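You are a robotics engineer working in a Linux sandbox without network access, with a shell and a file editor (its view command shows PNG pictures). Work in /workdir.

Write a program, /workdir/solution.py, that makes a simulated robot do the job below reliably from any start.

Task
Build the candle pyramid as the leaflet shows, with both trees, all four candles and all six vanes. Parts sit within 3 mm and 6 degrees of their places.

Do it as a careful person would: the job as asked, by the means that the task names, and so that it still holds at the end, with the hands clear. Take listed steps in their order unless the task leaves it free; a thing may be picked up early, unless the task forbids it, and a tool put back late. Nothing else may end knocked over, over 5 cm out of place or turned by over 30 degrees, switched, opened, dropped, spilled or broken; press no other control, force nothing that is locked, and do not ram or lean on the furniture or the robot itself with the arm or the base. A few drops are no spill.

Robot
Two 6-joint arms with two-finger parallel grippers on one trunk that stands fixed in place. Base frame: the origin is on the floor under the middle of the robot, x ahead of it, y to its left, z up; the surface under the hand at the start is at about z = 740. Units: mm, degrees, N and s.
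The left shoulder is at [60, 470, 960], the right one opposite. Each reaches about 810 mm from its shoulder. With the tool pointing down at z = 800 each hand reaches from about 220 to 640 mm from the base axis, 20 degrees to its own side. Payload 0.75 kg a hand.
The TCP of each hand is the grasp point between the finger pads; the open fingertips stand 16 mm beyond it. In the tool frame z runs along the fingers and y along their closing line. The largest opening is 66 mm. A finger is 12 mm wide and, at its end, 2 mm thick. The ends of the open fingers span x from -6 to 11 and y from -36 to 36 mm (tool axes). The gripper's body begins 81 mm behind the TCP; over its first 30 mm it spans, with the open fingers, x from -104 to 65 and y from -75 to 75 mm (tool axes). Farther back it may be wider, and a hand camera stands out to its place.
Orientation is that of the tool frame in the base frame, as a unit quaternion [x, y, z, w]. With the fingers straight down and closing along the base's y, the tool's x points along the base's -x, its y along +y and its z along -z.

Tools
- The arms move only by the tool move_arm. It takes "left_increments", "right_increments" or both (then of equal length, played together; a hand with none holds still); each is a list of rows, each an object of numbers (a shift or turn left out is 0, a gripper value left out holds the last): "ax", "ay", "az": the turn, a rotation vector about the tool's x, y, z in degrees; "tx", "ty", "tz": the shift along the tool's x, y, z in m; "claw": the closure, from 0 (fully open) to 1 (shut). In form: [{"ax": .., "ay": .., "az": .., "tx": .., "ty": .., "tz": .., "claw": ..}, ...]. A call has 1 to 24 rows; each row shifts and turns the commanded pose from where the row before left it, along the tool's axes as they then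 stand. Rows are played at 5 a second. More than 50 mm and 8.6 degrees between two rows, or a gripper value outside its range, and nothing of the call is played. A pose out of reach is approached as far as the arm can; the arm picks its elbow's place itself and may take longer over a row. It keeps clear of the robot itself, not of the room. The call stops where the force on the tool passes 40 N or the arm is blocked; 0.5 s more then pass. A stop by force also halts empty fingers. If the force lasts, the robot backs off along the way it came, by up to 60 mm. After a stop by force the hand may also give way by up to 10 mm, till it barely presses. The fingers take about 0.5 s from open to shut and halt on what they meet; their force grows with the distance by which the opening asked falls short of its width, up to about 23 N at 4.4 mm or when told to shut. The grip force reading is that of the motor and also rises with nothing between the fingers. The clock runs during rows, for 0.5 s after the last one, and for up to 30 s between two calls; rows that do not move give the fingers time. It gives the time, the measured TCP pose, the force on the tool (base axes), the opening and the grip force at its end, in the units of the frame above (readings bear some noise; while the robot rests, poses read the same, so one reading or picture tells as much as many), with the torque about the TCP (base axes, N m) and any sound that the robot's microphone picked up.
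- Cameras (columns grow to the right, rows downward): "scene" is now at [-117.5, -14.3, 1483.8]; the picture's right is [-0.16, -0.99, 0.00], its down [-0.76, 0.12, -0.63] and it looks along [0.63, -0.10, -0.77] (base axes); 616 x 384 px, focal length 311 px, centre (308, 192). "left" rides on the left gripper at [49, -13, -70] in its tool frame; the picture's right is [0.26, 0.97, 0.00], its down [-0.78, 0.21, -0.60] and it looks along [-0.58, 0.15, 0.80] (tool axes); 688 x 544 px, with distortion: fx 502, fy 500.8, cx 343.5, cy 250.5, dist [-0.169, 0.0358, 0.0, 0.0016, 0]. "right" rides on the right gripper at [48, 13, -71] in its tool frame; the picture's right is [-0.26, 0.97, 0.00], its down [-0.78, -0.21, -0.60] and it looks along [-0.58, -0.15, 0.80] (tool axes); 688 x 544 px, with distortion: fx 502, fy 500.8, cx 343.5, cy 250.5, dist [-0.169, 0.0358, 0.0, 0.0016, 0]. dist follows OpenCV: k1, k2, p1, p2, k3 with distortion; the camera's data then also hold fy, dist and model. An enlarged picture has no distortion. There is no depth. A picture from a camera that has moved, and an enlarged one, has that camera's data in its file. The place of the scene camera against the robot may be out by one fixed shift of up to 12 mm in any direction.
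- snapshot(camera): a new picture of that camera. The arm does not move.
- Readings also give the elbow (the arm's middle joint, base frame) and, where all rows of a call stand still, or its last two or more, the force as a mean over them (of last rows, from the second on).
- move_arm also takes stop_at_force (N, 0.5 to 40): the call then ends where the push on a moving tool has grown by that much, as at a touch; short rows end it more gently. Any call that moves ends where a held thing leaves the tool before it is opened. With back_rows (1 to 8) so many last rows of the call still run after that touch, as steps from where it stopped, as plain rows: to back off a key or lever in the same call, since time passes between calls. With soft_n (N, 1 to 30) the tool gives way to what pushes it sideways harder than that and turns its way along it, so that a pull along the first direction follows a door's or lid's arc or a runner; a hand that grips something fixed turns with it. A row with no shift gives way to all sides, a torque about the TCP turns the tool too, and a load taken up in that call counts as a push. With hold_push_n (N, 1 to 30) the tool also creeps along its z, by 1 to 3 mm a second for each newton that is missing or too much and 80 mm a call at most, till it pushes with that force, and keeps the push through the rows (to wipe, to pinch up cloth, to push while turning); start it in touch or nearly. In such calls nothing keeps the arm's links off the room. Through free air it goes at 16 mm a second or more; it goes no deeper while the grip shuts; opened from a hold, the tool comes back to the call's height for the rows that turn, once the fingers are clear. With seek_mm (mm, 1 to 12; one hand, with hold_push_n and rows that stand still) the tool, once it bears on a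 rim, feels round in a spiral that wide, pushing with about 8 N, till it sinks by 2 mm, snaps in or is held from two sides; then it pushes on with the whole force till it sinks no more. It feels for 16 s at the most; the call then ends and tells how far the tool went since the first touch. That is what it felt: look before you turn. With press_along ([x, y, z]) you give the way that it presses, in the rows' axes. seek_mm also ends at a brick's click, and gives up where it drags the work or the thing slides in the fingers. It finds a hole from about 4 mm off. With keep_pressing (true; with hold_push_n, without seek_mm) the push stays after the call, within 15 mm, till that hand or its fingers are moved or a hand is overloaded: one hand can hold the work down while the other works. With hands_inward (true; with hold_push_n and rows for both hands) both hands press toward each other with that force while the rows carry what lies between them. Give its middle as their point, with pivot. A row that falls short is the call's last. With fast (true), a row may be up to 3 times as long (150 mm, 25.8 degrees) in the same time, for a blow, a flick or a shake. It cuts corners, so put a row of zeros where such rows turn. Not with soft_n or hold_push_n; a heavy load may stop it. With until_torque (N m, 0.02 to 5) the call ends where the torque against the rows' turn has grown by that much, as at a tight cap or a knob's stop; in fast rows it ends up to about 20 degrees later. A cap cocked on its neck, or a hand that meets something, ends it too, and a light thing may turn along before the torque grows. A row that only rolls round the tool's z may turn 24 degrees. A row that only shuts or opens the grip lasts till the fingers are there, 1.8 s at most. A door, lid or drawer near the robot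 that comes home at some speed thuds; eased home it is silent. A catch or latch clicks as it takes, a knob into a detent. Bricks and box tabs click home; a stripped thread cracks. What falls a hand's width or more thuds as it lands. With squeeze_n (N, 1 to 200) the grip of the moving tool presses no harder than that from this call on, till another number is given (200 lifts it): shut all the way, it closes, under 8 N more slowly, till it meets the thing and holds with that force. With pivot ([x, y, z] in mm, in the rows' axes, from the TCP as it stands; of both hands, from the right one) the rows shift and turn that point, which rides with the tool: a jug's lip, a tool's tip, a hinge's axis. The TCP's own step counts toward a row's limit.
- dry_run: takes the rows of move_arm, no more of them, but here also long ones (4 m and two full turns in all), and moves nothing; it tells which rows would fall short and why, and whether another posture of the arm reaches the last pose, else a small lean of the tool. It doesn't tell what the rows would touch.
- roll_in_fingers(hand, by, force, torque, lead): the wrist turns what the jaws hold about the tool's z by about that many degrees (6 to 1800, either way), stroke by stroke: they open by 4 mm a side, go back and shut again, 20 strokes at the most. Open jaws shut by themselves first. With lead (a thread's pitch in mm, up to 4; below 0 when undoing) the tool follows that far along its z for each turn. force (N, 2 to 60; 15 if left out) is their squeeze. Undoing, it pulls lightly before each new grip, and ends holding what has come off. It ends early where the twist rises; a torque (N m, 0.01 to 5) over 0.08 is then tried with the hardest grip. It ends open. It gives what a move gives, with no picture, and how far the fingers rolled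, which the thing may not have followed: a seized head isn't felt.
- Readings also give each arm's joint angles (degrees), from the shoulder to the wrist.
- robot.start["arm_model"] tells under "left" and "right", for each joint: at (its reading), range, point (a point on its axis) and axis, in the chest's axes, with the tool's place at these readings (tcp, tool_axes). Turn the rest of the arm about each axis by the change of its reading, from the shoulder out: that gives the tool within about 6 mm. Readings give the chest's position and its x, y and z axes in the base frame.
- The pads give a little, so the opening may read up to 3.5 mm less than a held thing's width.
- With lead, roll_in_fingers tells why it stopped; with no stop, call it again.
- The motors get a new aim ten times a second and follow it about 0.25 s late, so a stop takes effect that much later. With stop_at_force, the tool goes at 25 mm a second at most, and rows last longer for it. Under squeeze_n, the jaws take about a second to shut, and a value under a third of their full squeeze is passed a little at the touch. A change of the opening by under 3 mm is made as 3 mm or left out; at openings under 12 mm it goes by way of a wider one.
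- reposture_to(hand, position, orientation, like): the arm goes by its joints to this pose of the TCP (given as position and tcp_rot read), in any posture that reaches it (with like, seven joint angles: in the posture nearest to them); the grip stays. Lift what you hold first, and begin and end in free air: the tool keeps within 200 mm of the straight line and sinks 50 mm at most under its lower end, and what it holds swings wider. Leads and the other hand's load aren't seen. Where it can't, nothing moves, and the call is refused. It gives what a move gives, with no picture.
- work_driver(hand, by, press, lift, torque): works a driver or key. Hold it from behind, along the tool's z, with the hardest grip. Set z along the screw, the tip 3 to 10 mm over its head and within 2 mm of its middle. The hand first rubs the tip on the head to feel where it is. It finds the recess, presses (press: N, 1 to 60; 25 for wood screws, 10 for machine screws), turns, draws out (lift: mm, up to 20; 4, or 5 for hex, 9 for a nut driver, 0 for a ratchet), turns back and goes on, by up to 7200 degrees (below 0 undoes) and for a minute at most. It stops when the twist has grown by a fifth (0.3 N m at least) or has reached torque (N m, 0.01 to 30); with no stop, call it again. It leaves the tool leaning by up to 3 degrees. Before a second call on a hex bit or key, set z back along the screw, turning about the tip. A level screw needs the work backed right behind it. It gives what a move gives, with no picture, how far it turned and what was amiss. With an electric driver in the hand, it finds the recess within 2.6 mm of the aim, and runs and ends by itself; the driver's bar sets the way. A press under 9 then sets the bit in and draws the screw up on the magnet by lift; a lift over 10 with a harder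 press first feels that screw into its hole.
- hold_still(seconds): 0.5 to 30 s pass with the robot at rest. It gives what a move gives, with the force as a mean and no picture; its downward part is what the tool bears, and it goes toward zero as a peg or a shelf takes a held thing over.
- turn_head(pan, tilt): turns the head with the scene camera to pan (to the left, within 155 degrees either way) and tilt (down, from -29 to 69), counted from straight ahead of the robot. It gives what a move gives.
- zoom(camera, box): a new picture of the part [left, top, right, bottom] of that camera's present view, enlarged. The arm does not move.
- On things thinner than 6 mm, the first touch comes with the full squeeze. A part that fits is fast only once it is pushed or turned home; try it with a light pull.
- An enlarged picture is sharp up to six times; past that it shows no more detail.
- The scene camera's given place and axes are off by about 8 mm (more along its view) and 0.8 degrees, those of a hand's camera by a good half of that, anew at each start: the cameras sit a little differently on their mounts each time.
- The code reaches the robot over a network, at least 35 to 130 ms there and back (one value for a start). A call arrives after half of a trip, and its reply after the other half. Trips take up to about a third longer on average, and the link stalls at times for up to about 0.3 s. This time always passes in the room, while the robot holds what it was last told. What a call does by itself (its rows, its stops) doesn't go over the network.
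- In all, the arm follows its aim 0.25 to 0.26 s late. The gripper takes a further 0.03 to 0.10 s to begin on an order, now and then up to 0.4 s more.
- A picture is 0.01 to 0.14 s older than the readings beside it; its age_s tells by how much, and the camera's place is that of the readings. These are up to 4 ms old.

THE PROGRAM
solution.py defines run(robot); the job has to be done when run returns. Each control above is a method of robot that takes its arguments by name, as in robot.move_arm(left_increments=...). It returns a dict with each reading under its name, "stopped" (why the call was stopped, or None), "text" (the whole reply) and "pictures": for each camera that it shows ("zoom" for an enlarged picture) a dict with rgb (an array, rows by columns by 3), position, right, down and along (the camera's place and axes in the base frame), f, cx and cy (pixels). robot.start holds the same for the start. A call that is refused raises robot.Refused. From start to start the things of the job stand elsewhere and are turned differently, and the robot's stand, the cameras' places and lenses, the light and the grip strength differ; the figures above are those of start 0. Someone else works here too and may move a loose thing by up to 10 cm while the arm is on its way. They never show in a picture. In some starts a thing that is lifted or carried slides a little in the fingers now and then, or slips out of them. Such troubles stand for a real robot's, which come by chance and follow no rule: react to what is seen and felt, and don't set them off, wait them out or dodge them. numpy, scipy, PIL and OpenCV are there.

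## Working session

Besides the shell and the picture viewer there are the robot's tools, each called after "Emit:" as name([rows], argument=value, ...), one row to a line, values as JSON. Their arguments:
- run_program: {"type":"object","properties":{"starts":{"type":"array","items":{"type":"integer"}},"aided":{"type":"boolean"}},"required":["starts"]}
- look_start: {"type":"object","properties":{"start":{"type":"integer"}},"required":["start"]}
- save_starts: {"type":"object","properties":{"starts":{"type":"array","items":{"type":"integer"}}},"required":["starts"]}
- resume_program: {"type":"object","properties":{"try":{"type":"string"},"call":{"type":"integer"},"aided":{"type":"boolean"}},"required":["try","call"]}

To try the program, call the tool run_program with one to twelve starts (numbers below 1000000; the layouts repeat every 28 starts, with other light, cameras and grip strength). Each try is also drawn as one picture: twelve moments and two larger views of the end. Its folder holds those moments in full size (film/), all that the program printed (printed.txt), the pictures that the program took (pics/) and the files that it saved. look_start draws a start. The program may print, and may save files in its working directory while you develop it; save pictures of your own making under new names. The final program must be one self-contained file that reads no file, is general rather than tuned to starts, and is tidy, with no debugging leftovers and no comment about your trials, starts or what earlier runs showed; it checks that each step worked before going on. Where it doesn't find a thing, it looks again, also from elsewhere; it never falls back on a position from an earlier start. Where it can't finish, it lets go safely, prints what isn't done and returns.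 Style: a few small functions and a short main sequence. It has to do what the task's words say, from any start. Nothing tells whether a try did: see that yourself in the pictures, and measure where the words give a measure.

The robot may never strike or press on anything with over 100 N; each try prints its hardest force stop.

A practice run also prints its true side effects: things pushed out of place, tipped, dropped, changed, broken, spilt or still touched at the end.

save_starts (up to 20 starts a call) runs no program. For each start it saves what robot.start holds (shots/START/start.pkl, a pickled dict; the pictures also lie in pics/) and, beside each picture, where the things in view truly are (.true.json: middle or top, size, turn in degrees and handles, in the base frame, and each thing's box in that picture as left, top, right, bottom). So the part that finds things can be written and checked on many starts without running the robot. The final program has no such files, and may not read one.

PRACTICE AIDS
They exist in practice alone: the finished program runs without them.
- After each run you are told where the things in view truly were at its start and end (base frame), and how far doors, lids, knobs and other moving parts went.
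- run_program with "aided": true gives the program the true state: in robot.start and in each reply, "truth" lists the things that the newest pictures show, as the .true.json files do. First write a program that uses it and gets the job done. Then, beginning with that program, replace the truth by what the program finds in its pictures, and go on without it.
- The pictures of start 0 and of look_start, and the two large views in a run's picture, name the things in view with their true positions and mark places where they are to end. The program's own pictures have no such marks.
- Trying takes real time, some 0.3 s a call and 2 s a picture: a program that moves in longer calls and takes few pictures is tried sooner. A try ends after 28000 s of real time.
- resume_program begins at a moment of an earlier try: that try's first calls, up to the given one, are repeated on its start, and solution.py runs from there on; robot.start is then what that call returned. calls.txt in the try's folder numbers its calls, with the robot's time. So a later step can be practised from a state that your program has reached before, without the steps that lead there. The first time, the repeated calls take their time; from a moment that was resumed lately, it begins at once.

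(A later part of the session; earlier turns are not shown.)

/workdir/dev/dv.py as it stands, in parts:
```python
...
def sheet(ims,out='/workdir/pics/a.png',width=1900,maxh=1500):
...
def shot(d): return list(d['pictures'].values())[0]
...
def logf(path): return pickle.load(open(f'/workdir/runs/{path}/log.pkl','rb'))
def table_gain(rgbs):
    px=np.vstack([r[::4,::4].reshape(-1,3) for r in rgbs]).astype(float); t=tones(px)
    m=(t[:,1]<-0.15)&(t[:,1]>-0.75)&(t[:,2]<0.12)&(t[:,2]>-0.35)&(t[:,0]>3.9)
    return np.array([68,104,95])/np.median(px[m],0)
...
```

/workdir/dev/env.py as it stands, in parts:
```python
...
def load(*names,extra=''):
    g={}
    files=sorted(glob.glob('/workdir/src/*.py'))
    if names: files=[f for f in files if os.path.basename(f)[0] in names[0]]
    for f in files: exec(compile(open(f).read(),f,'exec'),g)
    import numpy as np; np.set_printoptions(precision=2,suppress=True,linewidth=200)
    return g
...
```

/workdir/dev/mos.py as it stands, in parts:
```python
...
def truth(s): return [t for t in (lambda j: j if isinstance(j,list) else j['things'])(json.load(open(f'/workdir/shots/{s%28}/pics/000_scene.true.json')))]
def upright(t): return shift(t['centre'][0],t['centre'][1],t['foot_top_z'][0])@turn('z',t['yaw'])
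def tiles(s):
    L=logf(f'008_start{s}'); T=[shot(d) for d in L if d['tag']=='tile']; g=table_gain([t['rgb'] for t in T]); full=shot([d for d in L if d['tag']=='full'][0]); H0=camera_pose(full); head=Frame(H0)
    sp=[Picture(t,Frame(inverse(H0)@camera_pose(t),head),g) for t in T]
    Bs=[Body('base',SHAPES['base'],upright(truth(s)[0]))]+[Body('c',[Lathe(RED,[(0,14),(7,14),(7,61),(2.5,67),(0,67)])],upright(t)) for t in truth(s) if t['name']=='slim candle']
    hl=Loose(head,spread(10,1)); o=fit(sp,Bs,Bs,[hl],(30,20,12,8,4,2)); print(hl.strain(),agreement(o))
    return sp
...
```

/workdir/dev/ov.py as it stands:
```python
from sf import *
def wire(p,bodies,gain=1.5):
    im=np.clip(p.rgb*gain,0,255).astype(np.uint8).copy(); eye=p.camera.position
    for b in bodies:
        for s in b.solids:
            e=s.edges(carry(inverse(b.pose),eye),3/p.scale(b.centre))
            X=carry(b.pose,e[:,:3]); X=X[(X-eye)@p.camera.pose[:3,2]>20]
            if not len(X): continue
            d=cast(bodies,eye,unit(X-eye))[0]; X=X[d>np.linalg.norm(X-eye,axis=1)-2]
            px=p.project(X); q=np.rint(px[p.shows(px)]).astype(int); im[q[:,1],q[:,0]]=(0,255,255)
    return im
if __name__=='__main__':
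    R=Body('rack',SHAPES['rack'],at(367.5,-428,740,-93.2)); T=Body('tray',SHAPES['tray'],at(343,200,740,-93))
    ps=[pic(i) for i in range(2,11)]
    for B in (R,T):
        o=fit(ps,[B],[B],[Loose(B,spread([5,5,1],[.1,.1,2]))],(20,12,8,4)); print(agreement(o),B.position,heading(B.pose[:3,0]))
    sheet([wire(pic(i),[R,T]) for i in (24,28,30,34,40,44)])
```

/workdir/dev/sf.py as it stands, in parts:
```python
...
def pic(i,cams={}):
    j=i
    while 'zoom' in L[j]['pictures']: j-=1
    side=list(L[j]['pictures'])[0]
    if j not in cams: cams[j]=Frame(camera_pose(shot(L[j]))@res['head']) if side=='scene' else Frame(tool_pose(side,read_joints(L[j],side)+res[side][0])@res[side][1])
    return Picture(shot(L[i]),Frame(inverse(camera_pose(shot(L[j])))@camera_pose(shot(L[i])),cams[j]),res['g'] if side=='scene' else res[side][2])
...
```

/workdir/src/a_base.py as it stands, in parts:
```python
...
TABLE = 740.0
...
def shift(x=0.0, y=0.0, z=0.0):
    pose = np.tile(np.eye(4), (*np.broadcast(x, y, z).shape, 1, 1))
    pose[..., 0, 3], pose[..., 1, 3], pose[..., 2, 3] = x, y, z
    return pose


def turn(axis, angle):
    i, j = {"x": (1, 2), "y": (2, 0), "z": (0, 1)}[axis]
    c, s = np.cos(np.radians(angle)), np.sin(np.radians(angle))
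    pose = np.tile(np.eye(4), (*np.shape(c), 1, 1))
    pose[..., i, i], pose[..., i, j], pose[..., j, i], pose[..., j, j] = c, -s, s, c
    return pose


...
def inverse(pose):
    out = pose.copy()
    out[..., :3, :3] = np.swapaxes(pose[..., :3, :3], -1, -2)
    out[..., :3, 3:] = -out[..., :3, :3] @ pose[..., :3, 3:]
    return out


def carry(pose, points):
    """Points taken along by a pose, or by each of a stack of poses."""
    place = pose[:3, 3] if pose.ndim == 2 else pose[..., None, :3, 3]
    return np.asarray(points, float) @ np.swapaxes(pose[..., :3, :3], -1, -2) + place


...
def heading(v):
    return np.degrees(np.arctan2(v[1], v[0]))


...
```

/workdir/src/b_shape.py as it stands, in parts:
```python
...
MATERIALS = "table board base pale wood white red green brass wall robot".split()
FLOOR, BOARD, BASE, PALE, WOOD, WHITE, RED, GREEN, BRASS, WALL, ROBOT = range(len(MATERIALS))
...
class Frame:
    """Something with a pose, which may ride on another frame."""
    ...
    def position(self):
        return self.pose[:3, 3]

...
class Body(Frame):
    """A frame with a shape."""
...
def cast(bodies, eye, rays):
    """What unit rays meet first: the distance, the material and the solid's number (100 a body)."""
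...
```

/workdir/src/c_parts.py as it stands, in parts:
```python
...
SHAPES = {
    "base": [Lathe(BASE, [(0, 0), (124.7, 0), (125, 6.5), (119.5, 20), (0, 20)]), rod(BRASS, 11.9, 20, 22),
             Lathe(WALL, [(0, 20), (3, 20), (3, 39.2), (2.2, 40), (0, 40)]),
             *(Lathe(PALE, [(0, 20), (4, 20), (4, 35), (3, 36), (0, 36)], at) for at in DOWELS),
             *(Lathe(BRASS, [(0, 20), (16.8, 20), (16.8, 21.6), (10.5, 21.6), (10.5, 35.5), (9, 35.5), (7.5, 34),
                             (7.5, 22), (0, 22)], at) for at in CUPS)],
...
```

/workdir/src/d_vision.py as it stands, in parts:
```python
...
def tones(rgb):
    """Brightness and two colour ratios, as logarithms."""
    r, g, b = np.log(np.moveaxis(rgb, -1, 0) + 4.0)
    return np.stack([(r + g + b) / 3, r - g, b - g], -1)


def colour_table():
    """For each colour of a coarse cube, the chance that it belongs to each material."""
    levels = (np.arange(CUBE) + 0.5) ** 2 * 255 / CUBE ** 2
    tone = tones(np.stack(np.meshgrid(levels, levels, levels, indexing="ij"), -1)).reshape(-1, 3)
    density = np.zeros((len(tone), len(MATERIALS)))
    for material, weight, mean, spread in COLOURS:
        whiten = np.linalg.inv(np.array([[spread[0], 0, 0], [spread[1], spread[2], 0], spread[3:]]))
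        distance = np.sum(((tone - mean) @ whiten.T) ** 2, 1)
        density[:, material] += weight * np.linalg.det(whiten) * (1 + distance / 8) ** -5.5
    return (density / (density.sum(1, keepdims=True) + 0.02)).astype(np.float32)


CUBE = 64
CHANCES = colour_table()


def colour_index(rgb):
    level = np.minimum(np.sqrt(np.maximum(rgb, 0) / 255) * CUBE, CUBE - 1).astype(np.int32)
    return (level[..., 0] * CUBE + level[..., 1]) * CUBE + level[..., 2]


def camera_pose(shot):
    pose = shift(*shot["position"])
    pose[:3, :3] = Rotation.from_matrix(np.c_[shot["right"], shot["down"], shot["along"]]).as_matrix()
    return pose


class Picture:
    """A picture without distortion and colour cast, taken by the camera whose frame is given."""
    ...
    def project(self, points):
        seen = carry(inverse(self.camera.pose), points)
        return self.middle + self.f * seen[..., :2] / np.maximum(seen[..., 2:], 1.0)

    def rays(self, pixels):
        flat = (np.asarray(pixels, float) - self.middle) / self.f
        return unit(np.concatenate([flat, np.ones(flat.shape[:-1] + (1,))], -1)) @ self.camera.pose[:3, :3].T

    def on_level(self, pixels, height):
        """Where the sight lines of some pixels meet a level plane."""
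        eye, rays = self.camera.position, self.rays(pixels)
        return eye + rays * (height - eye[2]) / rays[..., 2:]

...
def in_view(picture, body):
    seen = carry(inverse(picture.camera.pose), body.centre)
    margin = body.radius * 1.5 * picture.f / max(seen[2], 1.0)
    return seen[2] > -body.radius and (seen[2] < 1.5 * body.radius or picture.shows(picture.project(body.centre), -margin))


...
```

```bash
cd /workdir/dev && cat > col1.py <<'E'
# gather colour samples with known poses (run 007 + 008)
from mos import *
import sf
KIND={'pyramid base':'base','slim candle':'candle','turntable':'turntable','little fir tree':'tree','turned post':'post','centre shaft':'shaft','fan hub':'hub'}
def scene_of(s):
    T=truth(s); B=[Body(KIND[t['name']],SHAPES[KIND[t['name']]],upright(t)@turn('z',90 if t['name']=='turntable' else 0)) for t in T if t['name'] in KIND and t['tilt']<2]
    c=np.array([t['centre'] for t in T if t['name']=='slim candle']); B.append(Body('rack',SHAPES['rack'],shift(*c.mean(0)[:2],740)@turn('z',heading(c[-1]-c[0]))))
    return B
def samples(p,scene,er,n=400):
    W,H=p.size; U=np.stack(np.meshgrid(np.arange(0,W,2),np.arange(0,H,2)),-1).astype(float); d,m,num=cast(scene,p.camera.position,p.rays(U).reshape(-1,3))
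    m=m.reshape(U.shape[:2]); rgb=p.rgb[::2,::2]; out={}; nb=(num//100).reshape(m.shape); X=(p.camera.position+d[:,None]*p.rays(U).reshape(-1,3)).reshape(*m.shape,3)
    for k in np.unique(m):
        mask=cv2.erode((m==k).astype(np.uint8),np.ones((er,er)),borderValue=0)>0
        if k==FLOOR: mask&=(X[...,0]>300)&(X[...,0]<680)&(abs(X[...,1])<560)
        for b in np.unique(nb[mask]):
            v=rgb[mask&(nb==b)]; out[(k,scene[b].name if b>=0 else 'table')]=v[np.random.permutation(len(v))[:n]]
    return out
if __name__=='__main__':
  S={}
  def add(tag,o):
    for k,v in o.items(): S.setdefault((tag,)+k,[]).append(v)
  for s in (0,7,18):
    sc=scene_of(s)
    for p in tiles(s): add(f'scene{s}',samples(p,sc,3))
  sc=scene_of(0)+[Body('vane',SHAPES['vane'],P@shift(.9)) for P in pickle.load(open('vane2.pkl','rb'))[1]]
  for i in range(11,45): p=sf.pic(i); add('right' if 11<i<35 else 'left',samples(p,sc,9 if p.f<600 else 15))
  for k in sorted(S,key=lambda k:k[1:]):
    v=np.vstack(S[k]); t=tones(v); t=t[t[:,0]>3.1] if k[1] not in(GREEN,) else t
    if len(t)>20: print(MATERIALS[k[1]],k[2],k[0],len(t),np.median(v,0).round(),*(np.percentile(t[:,j],[10,50,90]) for j in range(3)))
E
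python col1.py
```

```text
[ -3.9   -3.26 -18.11  -0.14  -0.32   0.1 ] (np.float64(0.8527131782945736), np.int64(440))
[ -3.4   -7.4  -13.61  -0.41   0.13  -0.4 ] (np.float64(0.8091603053435115), np.int64(424))
[-8.62 -4.99 -2.37  0.77 -0.12  0.13] (np.float64(0.8486590038314177), np.int64(443))
table table scene0 2922 [ 69. 102.  92.] [4.22 4.5  4.63] [-0.43 -0.4   0.16] [-0.35 -0.1  -0.08]
table table scene7 3197 [70. 99. 89.] [4.19 4.47 4.65] [-0.44 -0.4   0.15] [-0.36 -0.1  -0.08]
table table scene18 3196 [ 69. 102.  93.] [4.28 4.5  4.66] [-0.44 -0.4   0.06] [-0.34 -0.09 -0.08]
table table left 4090 [68. 80. 57.] [3.45 4.37 4.62] [-0.45 -0.02  0.15] [-0.36 -0.17 -0.08]
table table right 5218 [59. 91. 81.] [3.26 4.4  4.57] [-0.46 -0.42 -0.  ] [-0.16 -0.1  -0.08]
board rack scene0 1585 [88. 73. 50.] [3.92 4.29 4.47] [0.15 0.18 0.2 ] [-0.37 -0.35 -0.33]
board rack scene7 797 [89. 74. 51.] [3.96 4.3  4.48] [0.13 0.16 0.2 ] [-0.38 -0.35 -0.32]
board rack scene18 1600 [86. 71. 49.] [3.88 4.26 4.43] [0.13 0.16 0.19] [-0.38 -0.35 -0.33]
board rack left 784 [89. 78. 55.] [3.47 4.39 4.52] [0.02 0.11 0.14] [-0.36 -0.32 -0.18]
board rack right 5493 [86. 73. 49.] [3.62 4.28 4.45] [0.07 0.14 0.18] [-0.39 -0.35 -0.24]
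base base scene0 1600 [107.  65.  36.] [4.06 4.21 4.27] [0.45 0.48 0.52] [-0.59 -0.54 -0.5 ]
base base scene7 800 [107.  66.  36.] [4.04 4.22 4.31] [0.43 0.47 0.51] [-0.6  -0.54 -0.49]
base base scene18 1600 [104.  65.  36.] [3.99 4.21 4.28] [0.42 0.45 0.5 ] [-0.6  -0.54 -0.49]
base base left 1252 [94. 59. 31.] [3.17 4.21 4.38] [-0.1   0.4   0.47] [-0.58 -0.49 -0.19]
base base right 4121 [97. 61. 34.] [3.58 4.16 4.33] [0.04 0.43 0.49] [-0.61 -0.52 -0.2 ]
pale base scene0 71 [141. 123.  79.] [4.64 4.74 5.11] [0.05 0.13 0.14] [-0.45 -0.43 -0.33]
pale base scene7 68 [140. 125.  80.] [4.61 4.75 5.13] [0.03 0.1  0.12] [-0.45 -0.41 -0.31]
pale base scene18 130 [128. 113.  72.] [4.57 4.66 5.11] [0.03 0.12 0.13] [-0.46 -0.43 -0.31]
pale base right 800 [130. 117.  73.] [4.54 4.68 5.13] [0.02 0.1  0.12] [-0.48 -0.45 -0.34]
pale rack scene0 30 [131. 117.  78.] [4.53 4.7  5.13] [0.06 0.11 0.13] [-0.46 -0.39 -0.32]
pale rack scene7 30 [125. 111.  73.] [4.47 4.65 5.13] [0.04 0.11 0.13] [-0.47 -0.41 -0.32]
pale rack scene18 24 [107.  95.  60.] [4.03 4.49 4.89] [0.06 0.11 0.17] [-0.48 -0.42 -0.33]
pale shaft scene0 400 [149. 133.  87.] [4.51 4.82 5.01] [0.07 0.11 0.14] [-0.49 -0.41 -0.37]
pale shaft scene7 384 [153. 141.  94.] [4.58 4.88 4.96] [0.06 0.08 0.13] [-0.46 -0.4  -0.37]
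pale shaft scene18 363 [147. 136.  91.] [4.51 4.84 4.96] [0.05 0.08 0.12] [-0.47 -0.39 -0.36]
pale shaft right 1796 [136. 126.  83.] [4.38 4.75 4.97] [0.03 0.08 0.14] [-0.52 -0.42 -0.35]
pale turntable scene0 531 [146. 131.  85.] [4.63 4.8  5.04] [0.07 0.11 0.12] [-0.45 -0.42 -0.35]
pale turntable scene7 504 [151. 140.  94.] [4.7  4.87 5.08] [0.04 0.08 0.1 ] [-0.42 -0.39 -0.34]
pale turntable scene18 381 [142. 130.  87.] [4.61 4.8  4.97] [0.05 0.08 0.1 ] [-0.43 -0.4  -0.35]
pale turntable left 75 [135. 125.  80.] [4.65 4.74 4.8 ] [0.07 0.08 0.08] [-0.46 -0.43 -0.42]
pale turntable right 1432 [143. 133.  87.] [3.33 4.86 5.03] [0.02 0.06 0.08] [-0.43 -0.39 -0.25]
pale vane left 3564 [165. 160. 111.] [4.35 4.99 5.08] [0.01 0.03 0.1 ] [-0.47 -0.36 -0.33]
wood hub scene0 400 [132. 103.  57.] [4.17 4.57 4.89] [0.19 0.24 0.32] [-0.65 -0.56 -0.47]
wood hub scene7 1077 [113.  92.  50.] [4.15 4.44 4.78] [0.18 0.21 0.25] [-0.62 -0.56 -0.48]
wood hub scene18 652 [119.  93.  50.] [4.21 4.46 4.76] [0.19 0.23 0.29] [-0.65 -0.6  -0.49]
wood hub right 1975 [136. 112.  65.] [4.08 4.74 4.87] [0.14 0.18 0.29] [-0.65 -0.51 -0.45]
wood post scene0 516 [123.  94.  49.] [4.22 4.47 4.71] [0.22 0.26 0.31] [-0.64 -0.61 -0.53]
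wood post scene7 497 [129. 101.  54.] [4.28 4.53 4.69] [0.21 0.23 0.27] [-0.64 -0.59 -0.53]
wood post scene18 763 [125.  98.  52.] [4.29 4.5  4.64] [0.21 0.23 0.26] [-0.64 -0.6  -0.53]
wood post right 2850 [123.  99.  53.] [3.28 4.51 4.8 ] [0.01 0.2  0.24] [-0.65 -0.58 -0.16]
wood tree scene0 35 [90. 73. 41.] [4.1  4.22 4.41] [0.12 0.2  0.26] [-0.59 -0.56 -0.51]
wood tree right 257 [60. 49. 25.] [3.7  3.83 3.92] [0.16 0.19 0.22] [-0.64 -0.59 -0.55]
white turntable scene0 800 [172. 175. 153.] [4.96 5.14 5.2 ] [-0.02 -0.02 -0.  ] [-0.15 -0.13 -0.12]
white turntable scene7 800 [180. 186. 164.] [5.01 5.19 5.23] [-0.04 -0.03 -0.02] [-0.15 -0.12 -0.11]
white turntable scene18 400 [164. 169. 148.] [4.93 5.1  5.13] [-0.04 -0.03 -0.02] [-0.16 -0.13 -0.12]
white turntable left 418 [174. 184. 162.] [5.02 5.18 5.22] [-0.06 -0.05 -0.04] [-0.15 -0.12 -0.12]
white turntable right 2442 [168. 177. 156.] [3.82 5.15 5.22] [-0.06 -0.05 -0.03] [-0.15 -0.12 -0.11]
red candle scene0 598 [118.  22.  17.] [3.48 3.71 3.92] [1.42 1.54 1.58] [-0.27 -0.22 -0.18]
red candle scene7 303 [123.  23.  18.] [3.51 3.74 3.95] [1.38 1.52 1.63] [-0.28 -0.21 -0.15]
red candle scene18 563 [119.  23.  18.] [3.49 3.74 4.  ] [1.34 1.51 1.57] [-0.26 -0.2  -0.15]
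red candle right 2421 [94. 21. 16.] [3.25 3.56 3.9 ] [0.25 1.44 1.59] [-0.34 -0.24 -0.16]
red hub scene0 225 [124.  32.  23.] [3.65 3.91 4.38] [0.91 1.29 1.33] [-0.37 -0.28 -0.18]
red hub scene7 178 [115.  30.  23.] [3.61 3.86 4.31] [0.93 1.23 1.32] [-0.37 -0.25 -0.17]
red hub scene18 178 [117.  31.  23.] [3.68 3.89 4.36] [0.79 1.24 1.32] [-0.33 -0.26 -0.16]
red hub right 1521 [109.  30.  22.] [3.61 3.86 4.34] [0.62 1.21 1.32] [-0.45 -0.27 -0.19]
green tree scene0 800 [32. 70. 33.] [3.64 3.83 3.97] [-0.77 -0.73 -0.65] [-0.74 -0.69 -0.64]
green tree scene7 400 [31. 69. 32.] [3.66 3.81 3.92] [-0.8  -0.75 -0.67] [-0.76 -0.7  -0.65]
green tree scene18 400 [31. 70. 33.] [3.7  3.82 3.93] [-0.79 -0.75 -0.68] [-0.75 -0.7  -0.64]
green tree right 1416 [22. 48. 22.] [3.19 3.49 3.72] [-0.75 -0.69 -0.12] [-0.76 -0.69  0.  ]
brass base scene0 716 [96. 60.  4.] [3.27 3.69 4.11] [0.28 0.49 0.7 ] [-2.61 -1.77 -1.24]
brass base scene7 748 [97. 63.  4.] [3.26 3.69 4.14] [0.26 0.47 0.68] [-2.65 -1.85 -1.26]
brass base scene18 1058 [98. 63.  4.] [3.25 3.69 4.13] [0.25 0.47 0.67] [-2.66 -1.87 -1.22]
brass base left 374 [81. 50.  2.] [3.2  3.53 3.91] [0.27 0.48 0.62] [-2.61 -1.98 -1.38]
brass base right 2567 [93. 58.  7.] [3.24 3.67 4.11] [0.16 0.29 0.61] [-2.51 -1.56 -1.09]
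wall base scene0 26 [133. 112.  43.] [4.33 4.53 5.34] [-0.04  0.21  0.27] [-0.91 -0.73 -0.05]
wall base scene18 26 [131. 107.  42.] [4.38 4.49 4.88] [-0.04  0.21  0.22] [-0.96 -0.88 -0.07]
wall base right 695 [92. 72. 30.] [3.97 4.12 4.87] [-0.06  0.25  0.31] [-1.12 -0.73 -0.09]
```

```bash
cd /workdir && python - <<'E'
s=open('src/c_parts.py').read()
s='''

# ---------------------------------------------------------------- the things of the job

# For each material: its mean tone, the spread of that, and how its two colour ratios change with brightness.
COLOURS = [
    (FLOOR, (4.35, -0.41, -0.10), (0.38, 0.055, 0.035), (-0.03, 0.0)),
    (BOARD, (4.12, 0.15, -0.345), (0.30, 0.042, 0.035), (0.0, 0.0)),
    (BASE, (4.05, 0.46, -0.54), (0.30, 0.055, 0.05), (0.0, 0.0)),
    (PALE, (4.80, 0.085, -0.41), (0.25, 0.04, 0.038), (-0.08, 0.17)),
    (WOOD, (4.45, 0.23, -0.58), (0.32, 0.045, 0.042), (-0.05, 0.12)),
    (WHITE, (5.0, -0.03, -0.14), (0.28, 0.035, 0.04), (0.0, 0.05)),
    (RED, (3.8, 1.33, -0.24), (0.36, 0.24, 0.07), (-0.2, 0.0)),
    (GREEN, (3.62, -0.71, -0.69), (0.30, 0.08, 0.08), (-0.1, -0.05)),
    (BRASS, (3.7, 0.45, -1.3), (0.42, 0.17, 0.2), (-0.15, 0.1)),
    (WALL, (5.0, -0.03, -0.03), (0.3, 0.04, 0.04), (0.0, 0.0)),
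    (ROBOT, (3.1, -0.04, -0.04), (0.42, 0.09, 0.08), (0.0, 0.0)),
]

'''+s[s.index('CUPS ='):]
open('src/c_parts.py','w').write(s)
s=open('src/d_vision.py').read()
a=s.index('def colour_table'); b=s.index('def camera_pose')
s=s[:a]+'''def colour_table():
    """For each tone of a fine grid, the chance that it belongs to each material."""
    tone = DIMMEST + TONE_STEP * np.moveaxis(np.indices(TONE_COUNT), 0, -1).reshape(-1, 3)
    density = np.zeros((len(tone), len(MATERIALS)))
    for material, mean, width, trend in COLOURS:
        away = tone - mean
        away[:, 1:] -= away[:, :1] * trend
        density[:, material] = (1 + np.sum((away / width) ** 2, 1) / 8) ** -5.5 / np.prod(width)
    return (density / (density.sum(1, keepdims=True) + 0.5)).astype(np.float32)


DIMMEST, TONE_STEP, TONE_COUNT = np.float32([2.2, -1.1, -1.3]), np.float32([0.08, 0.025, 0.025]), (44, 116, 66)
CHANCES = colour_table()


def colour_index(rgb):
    level = np.clip((tones(rgb) - DIMMEST) / TONE_STEP + 0.5, 0, np.float32(TONE_COUNT) - 1).astype(np.int32)
    return (level[..., 0] * TONE_COUNT[1] + level[..., 1]) * TONE_COUNT[2] + level[..., 2]


'''+s[b:]
s+='''

# ---------------------------------------------------------------- searching

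def silhouette(picture, solids, pose, shrink):
    """The polygon and material of each solid in a shrunken picture, the farthest first."""
    found = []
    for solid in solids:
        points = carry(pose, solid.corners)
        pixels = np.clip((picture.project(points) + 0.5) / shrink - 0.5, -4000, 4000)
        found.append((np.linalg.norm(points.mean(0) - picture.camera.position) - points[:, 2].max(),
                      cv2.convexHull(pixels.astype(np.float32))[:, 0], solid.material))
    return [(polygon, material) for _, polygon, material in sorted(found, key=lambda entry: -entry[0])]


def paint(canvas, polygons, origin=0):
    for polygon, material in polygons:
        cv2.fillConvexPoly(canvas, np.rint((polygon - origin) * 8).astype(np.int32), material + 1, shift=3)
    return canvas


class Search:
    """Finds bodies in a picture by how well their silhouettes cover colour that nothing known explains."""

    def __init__(self, picture, scene, shrink, region=None):
        self.picture, self.scene, self.shrink = picture, list(scene), shrink
        width, height = picture.size // shrink
        rgb = cv2.resize(picture.rgb[:height * shrink, :width * shrink], (width, height), interpolation=cv2.INTER_AREA)
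        chances = CHANCES[colour_index(rgb)]
        self.evidence = (2 * chances - 1) * (1 - 0.7 * chances[..., ROBOT, None])
        if region is not None:
            outline = (picture.project(region) + 0.5) / shrink
            self.evidence *= paint(np.zeros((height, width), np.uint8), [(outline, 0)])[..., None]
        for body in scene:
            self.explain(body)

    def explain(self, body):
        """Takes the weight off the pixels that a known body covers, unless things may lie on it there."""
        solids = [solid for solid in body.solids if solid.material not in (BOARD, BASE)]
        if in_view(self.picture, body):
            polygons = silhouette(self.picture, solids, body.pose, self.shrink)
            covered = cv2.dilate(paint(np.zeros(self.evidence.shape[:2], np.uint8), polygons), np.ones((3, 3))) > 0
            self.evidence[covered] = np.minimum(self.evidence[covered], 0) * 0.3

    def seeds(self, material, size, count):
        """Points on the table, or on what stands there, around which there is much of a material."""
        sigma = size * self.picture.f / self.shrink / (1.3 * (self.picture.camera.position[2] - TABLE))
        mass = cv2.GaussianBlur(np.maximum(self.evidence[..., material], 0), (0, 0), sigma)
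        peaks = (mass >= cv2.dilate(mass, np.ones((int(sigma) * 2 + 1,) * 2))) & (mass > 0.08)
        pixels = np.argwhere(peaks)[np.argsort(-mass[peaks])[:count], ::-1] * self.shrink + self.shrink / 2
        eye, rays = self.picture.camera.position, self.picture.rays(pixels.reshape(-1, 2))
        grounds = [body for body in self.scene if body.solids[0].material in (BOARD, BASE)]
        return eye + rays * cast(grounds, eye, rays)[0][:, None]

    def match(self, body, pose, reach):
        """The area that the body explains when slid level by up to reach to its best place, and its pose there."""
        centre = carry(pose, body.middle)
        polygons, scale = silhouette(self.picture, body.solids, pose, self.shrink), self.picture.scale(centre) / self.shrink
        corners, span = np.vstack([polygon for polygon, _ in polygons]), int(reach * scale) + 1
        low, high = np.floor(corners.min(0)).astype(int), np.ceil(corners.max(0)).astype(int) + 1
        if (high - low).max() > 700:
            return 0.0, pose
        labels, score = paint(np.zeros((high - low)[::-1], np.uint8), polygons, low), 0.0
        for material in {material for _, material in polygons}:
            window = cut_out(self.evidence[..., material], low - span, high + span)
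            score = score + cv2.matchTemplate(window, np.float32(labels == material + 1), cv2.TM_CCORR)
        v, u = np.unravel_index(score.argmax(), score.shape)
        moved = self.picture.on_level(self.picture.project(centre) + self.shrink * (np.array([u, v]) - span), centre[2])
        return score[v, u] / scale ** 2, shift(*(moved - centre)) @ pose

    def polish(self, body, pose, axes):
        """Turns a pose step by step about some of the body's axes, while the match gets better."""
        best, middle = self.match(body, pose, 6), shift(*body.middle)
        for step in (10, 5, 5, 2.5):
            for axis, way in itertools.product(axes, (step, -step)):
                tried = self.match(body, best[1] @ middle @ turn(axis, way) @ inverse(middle), 5)
                best = max(best, tried, key=lambda entry: entry[0])
        return best

    def poses(self, body, turns, seed, reach, count):
        """The best poses that differ clearly, out of some turns of a body that rests near a seed."""
        tried = []
        for pose in turns:
            centre = carry(pose, body.middle)
            level = seed[2] + centre[2] - carry(pose, body.corners)[:, 2].min()
            there = self.picture.on_level(self.picture.project(seed), level)
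            tried.append(self.match(body, shift(*(there - centre)) @ pose, reach))
        kept = []
        for score, pose in sorted(tried, key=lambda entry: -entry[0]):
            if len(kept) < count and all(apart(body, pose, other) > 14 for _, other in kept):
                kept.append((score, pose))
        return kept


def cut_out(image, low, high):
    """A window of an image, with a slight doubt where it reaches beyond."""
    window = np.full((high - low)[::-1], -0.1, np.float32)
    a, b = np.clip([low, high], 0, image.shape[::-1])
    if (b > a).all():
        window[a[1] - low[1]:b[1] - low[1], a[0] - low[0]:b[0] - low[0]] = image[a[1]:b[1], a[0]:b[0]]
    return window


def apart(body, one, two):
    """How far the shape of a body at one pose lies from that at another."""
    return cKDTree(carry(two, body.corners)).query(carry(one, body.corners))[0].max()
'''
open('src/d_vision.py','w').write(s)
E
cat > dev/se1.py <<'E'
from mos import *
from ov import wire
def survey(s):
    L=logf(f'008_start{s}'); T=[shot(d) for d in L if d['tag']=='tile']; full=shot([d for d in L if d['tag']=='full'][0]); H0=camera_pose(full)
    f=1100; mid=np.array([1090,360.]); out=None
    for t in [full]+T[:8]:
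        K=np.array([[t['f'],0,t['cx']-.5],[0,t['f'],t['cy']-.5],[0,0,1]]); M=K@camera_pose(t)[:3,:3].T@H0[:3,:3]@np.linalg.inv([[f,0,mid[0]-.5],[0,f,mid[1]-.5],[0,0,1]])
        out=cv2.warpPerspective(t['rgb'],M,(2180,700),out,cv2.INTER_LINEAR|cv2.WARP_INVERSE_MAP,cv2.BORDER_CONSTANT if out is None else cv2.BORDER_TRANSPARENT)
    return Picture(dict(rgb=out,f=f,cx=mid[0],cy=mid[1]),Frame(H0),table_gain([out]))
PAL=np.array([(0,110,110),(110,80,50),(200,80,20),(255,255,130),(255,160,40),(255,255,255),(255,0,0),(0,220,0),(200,0,200),(130,130,255),(40,40,40)])
def classes(p): return (p.chances()@PAL).astype(np.uint8)
if __name__=='__main__':
    import sf
    sheet([classes(survey(s))[:, 200:2080] for s in (7,)]+[cv2.resize(classes(sf.pic(i)),None,fx=.7,fy=.7) for i in (22,25,32,40,39,13,17,20)])
E
cd dev && python se1.py
```

```text
(no output)
```

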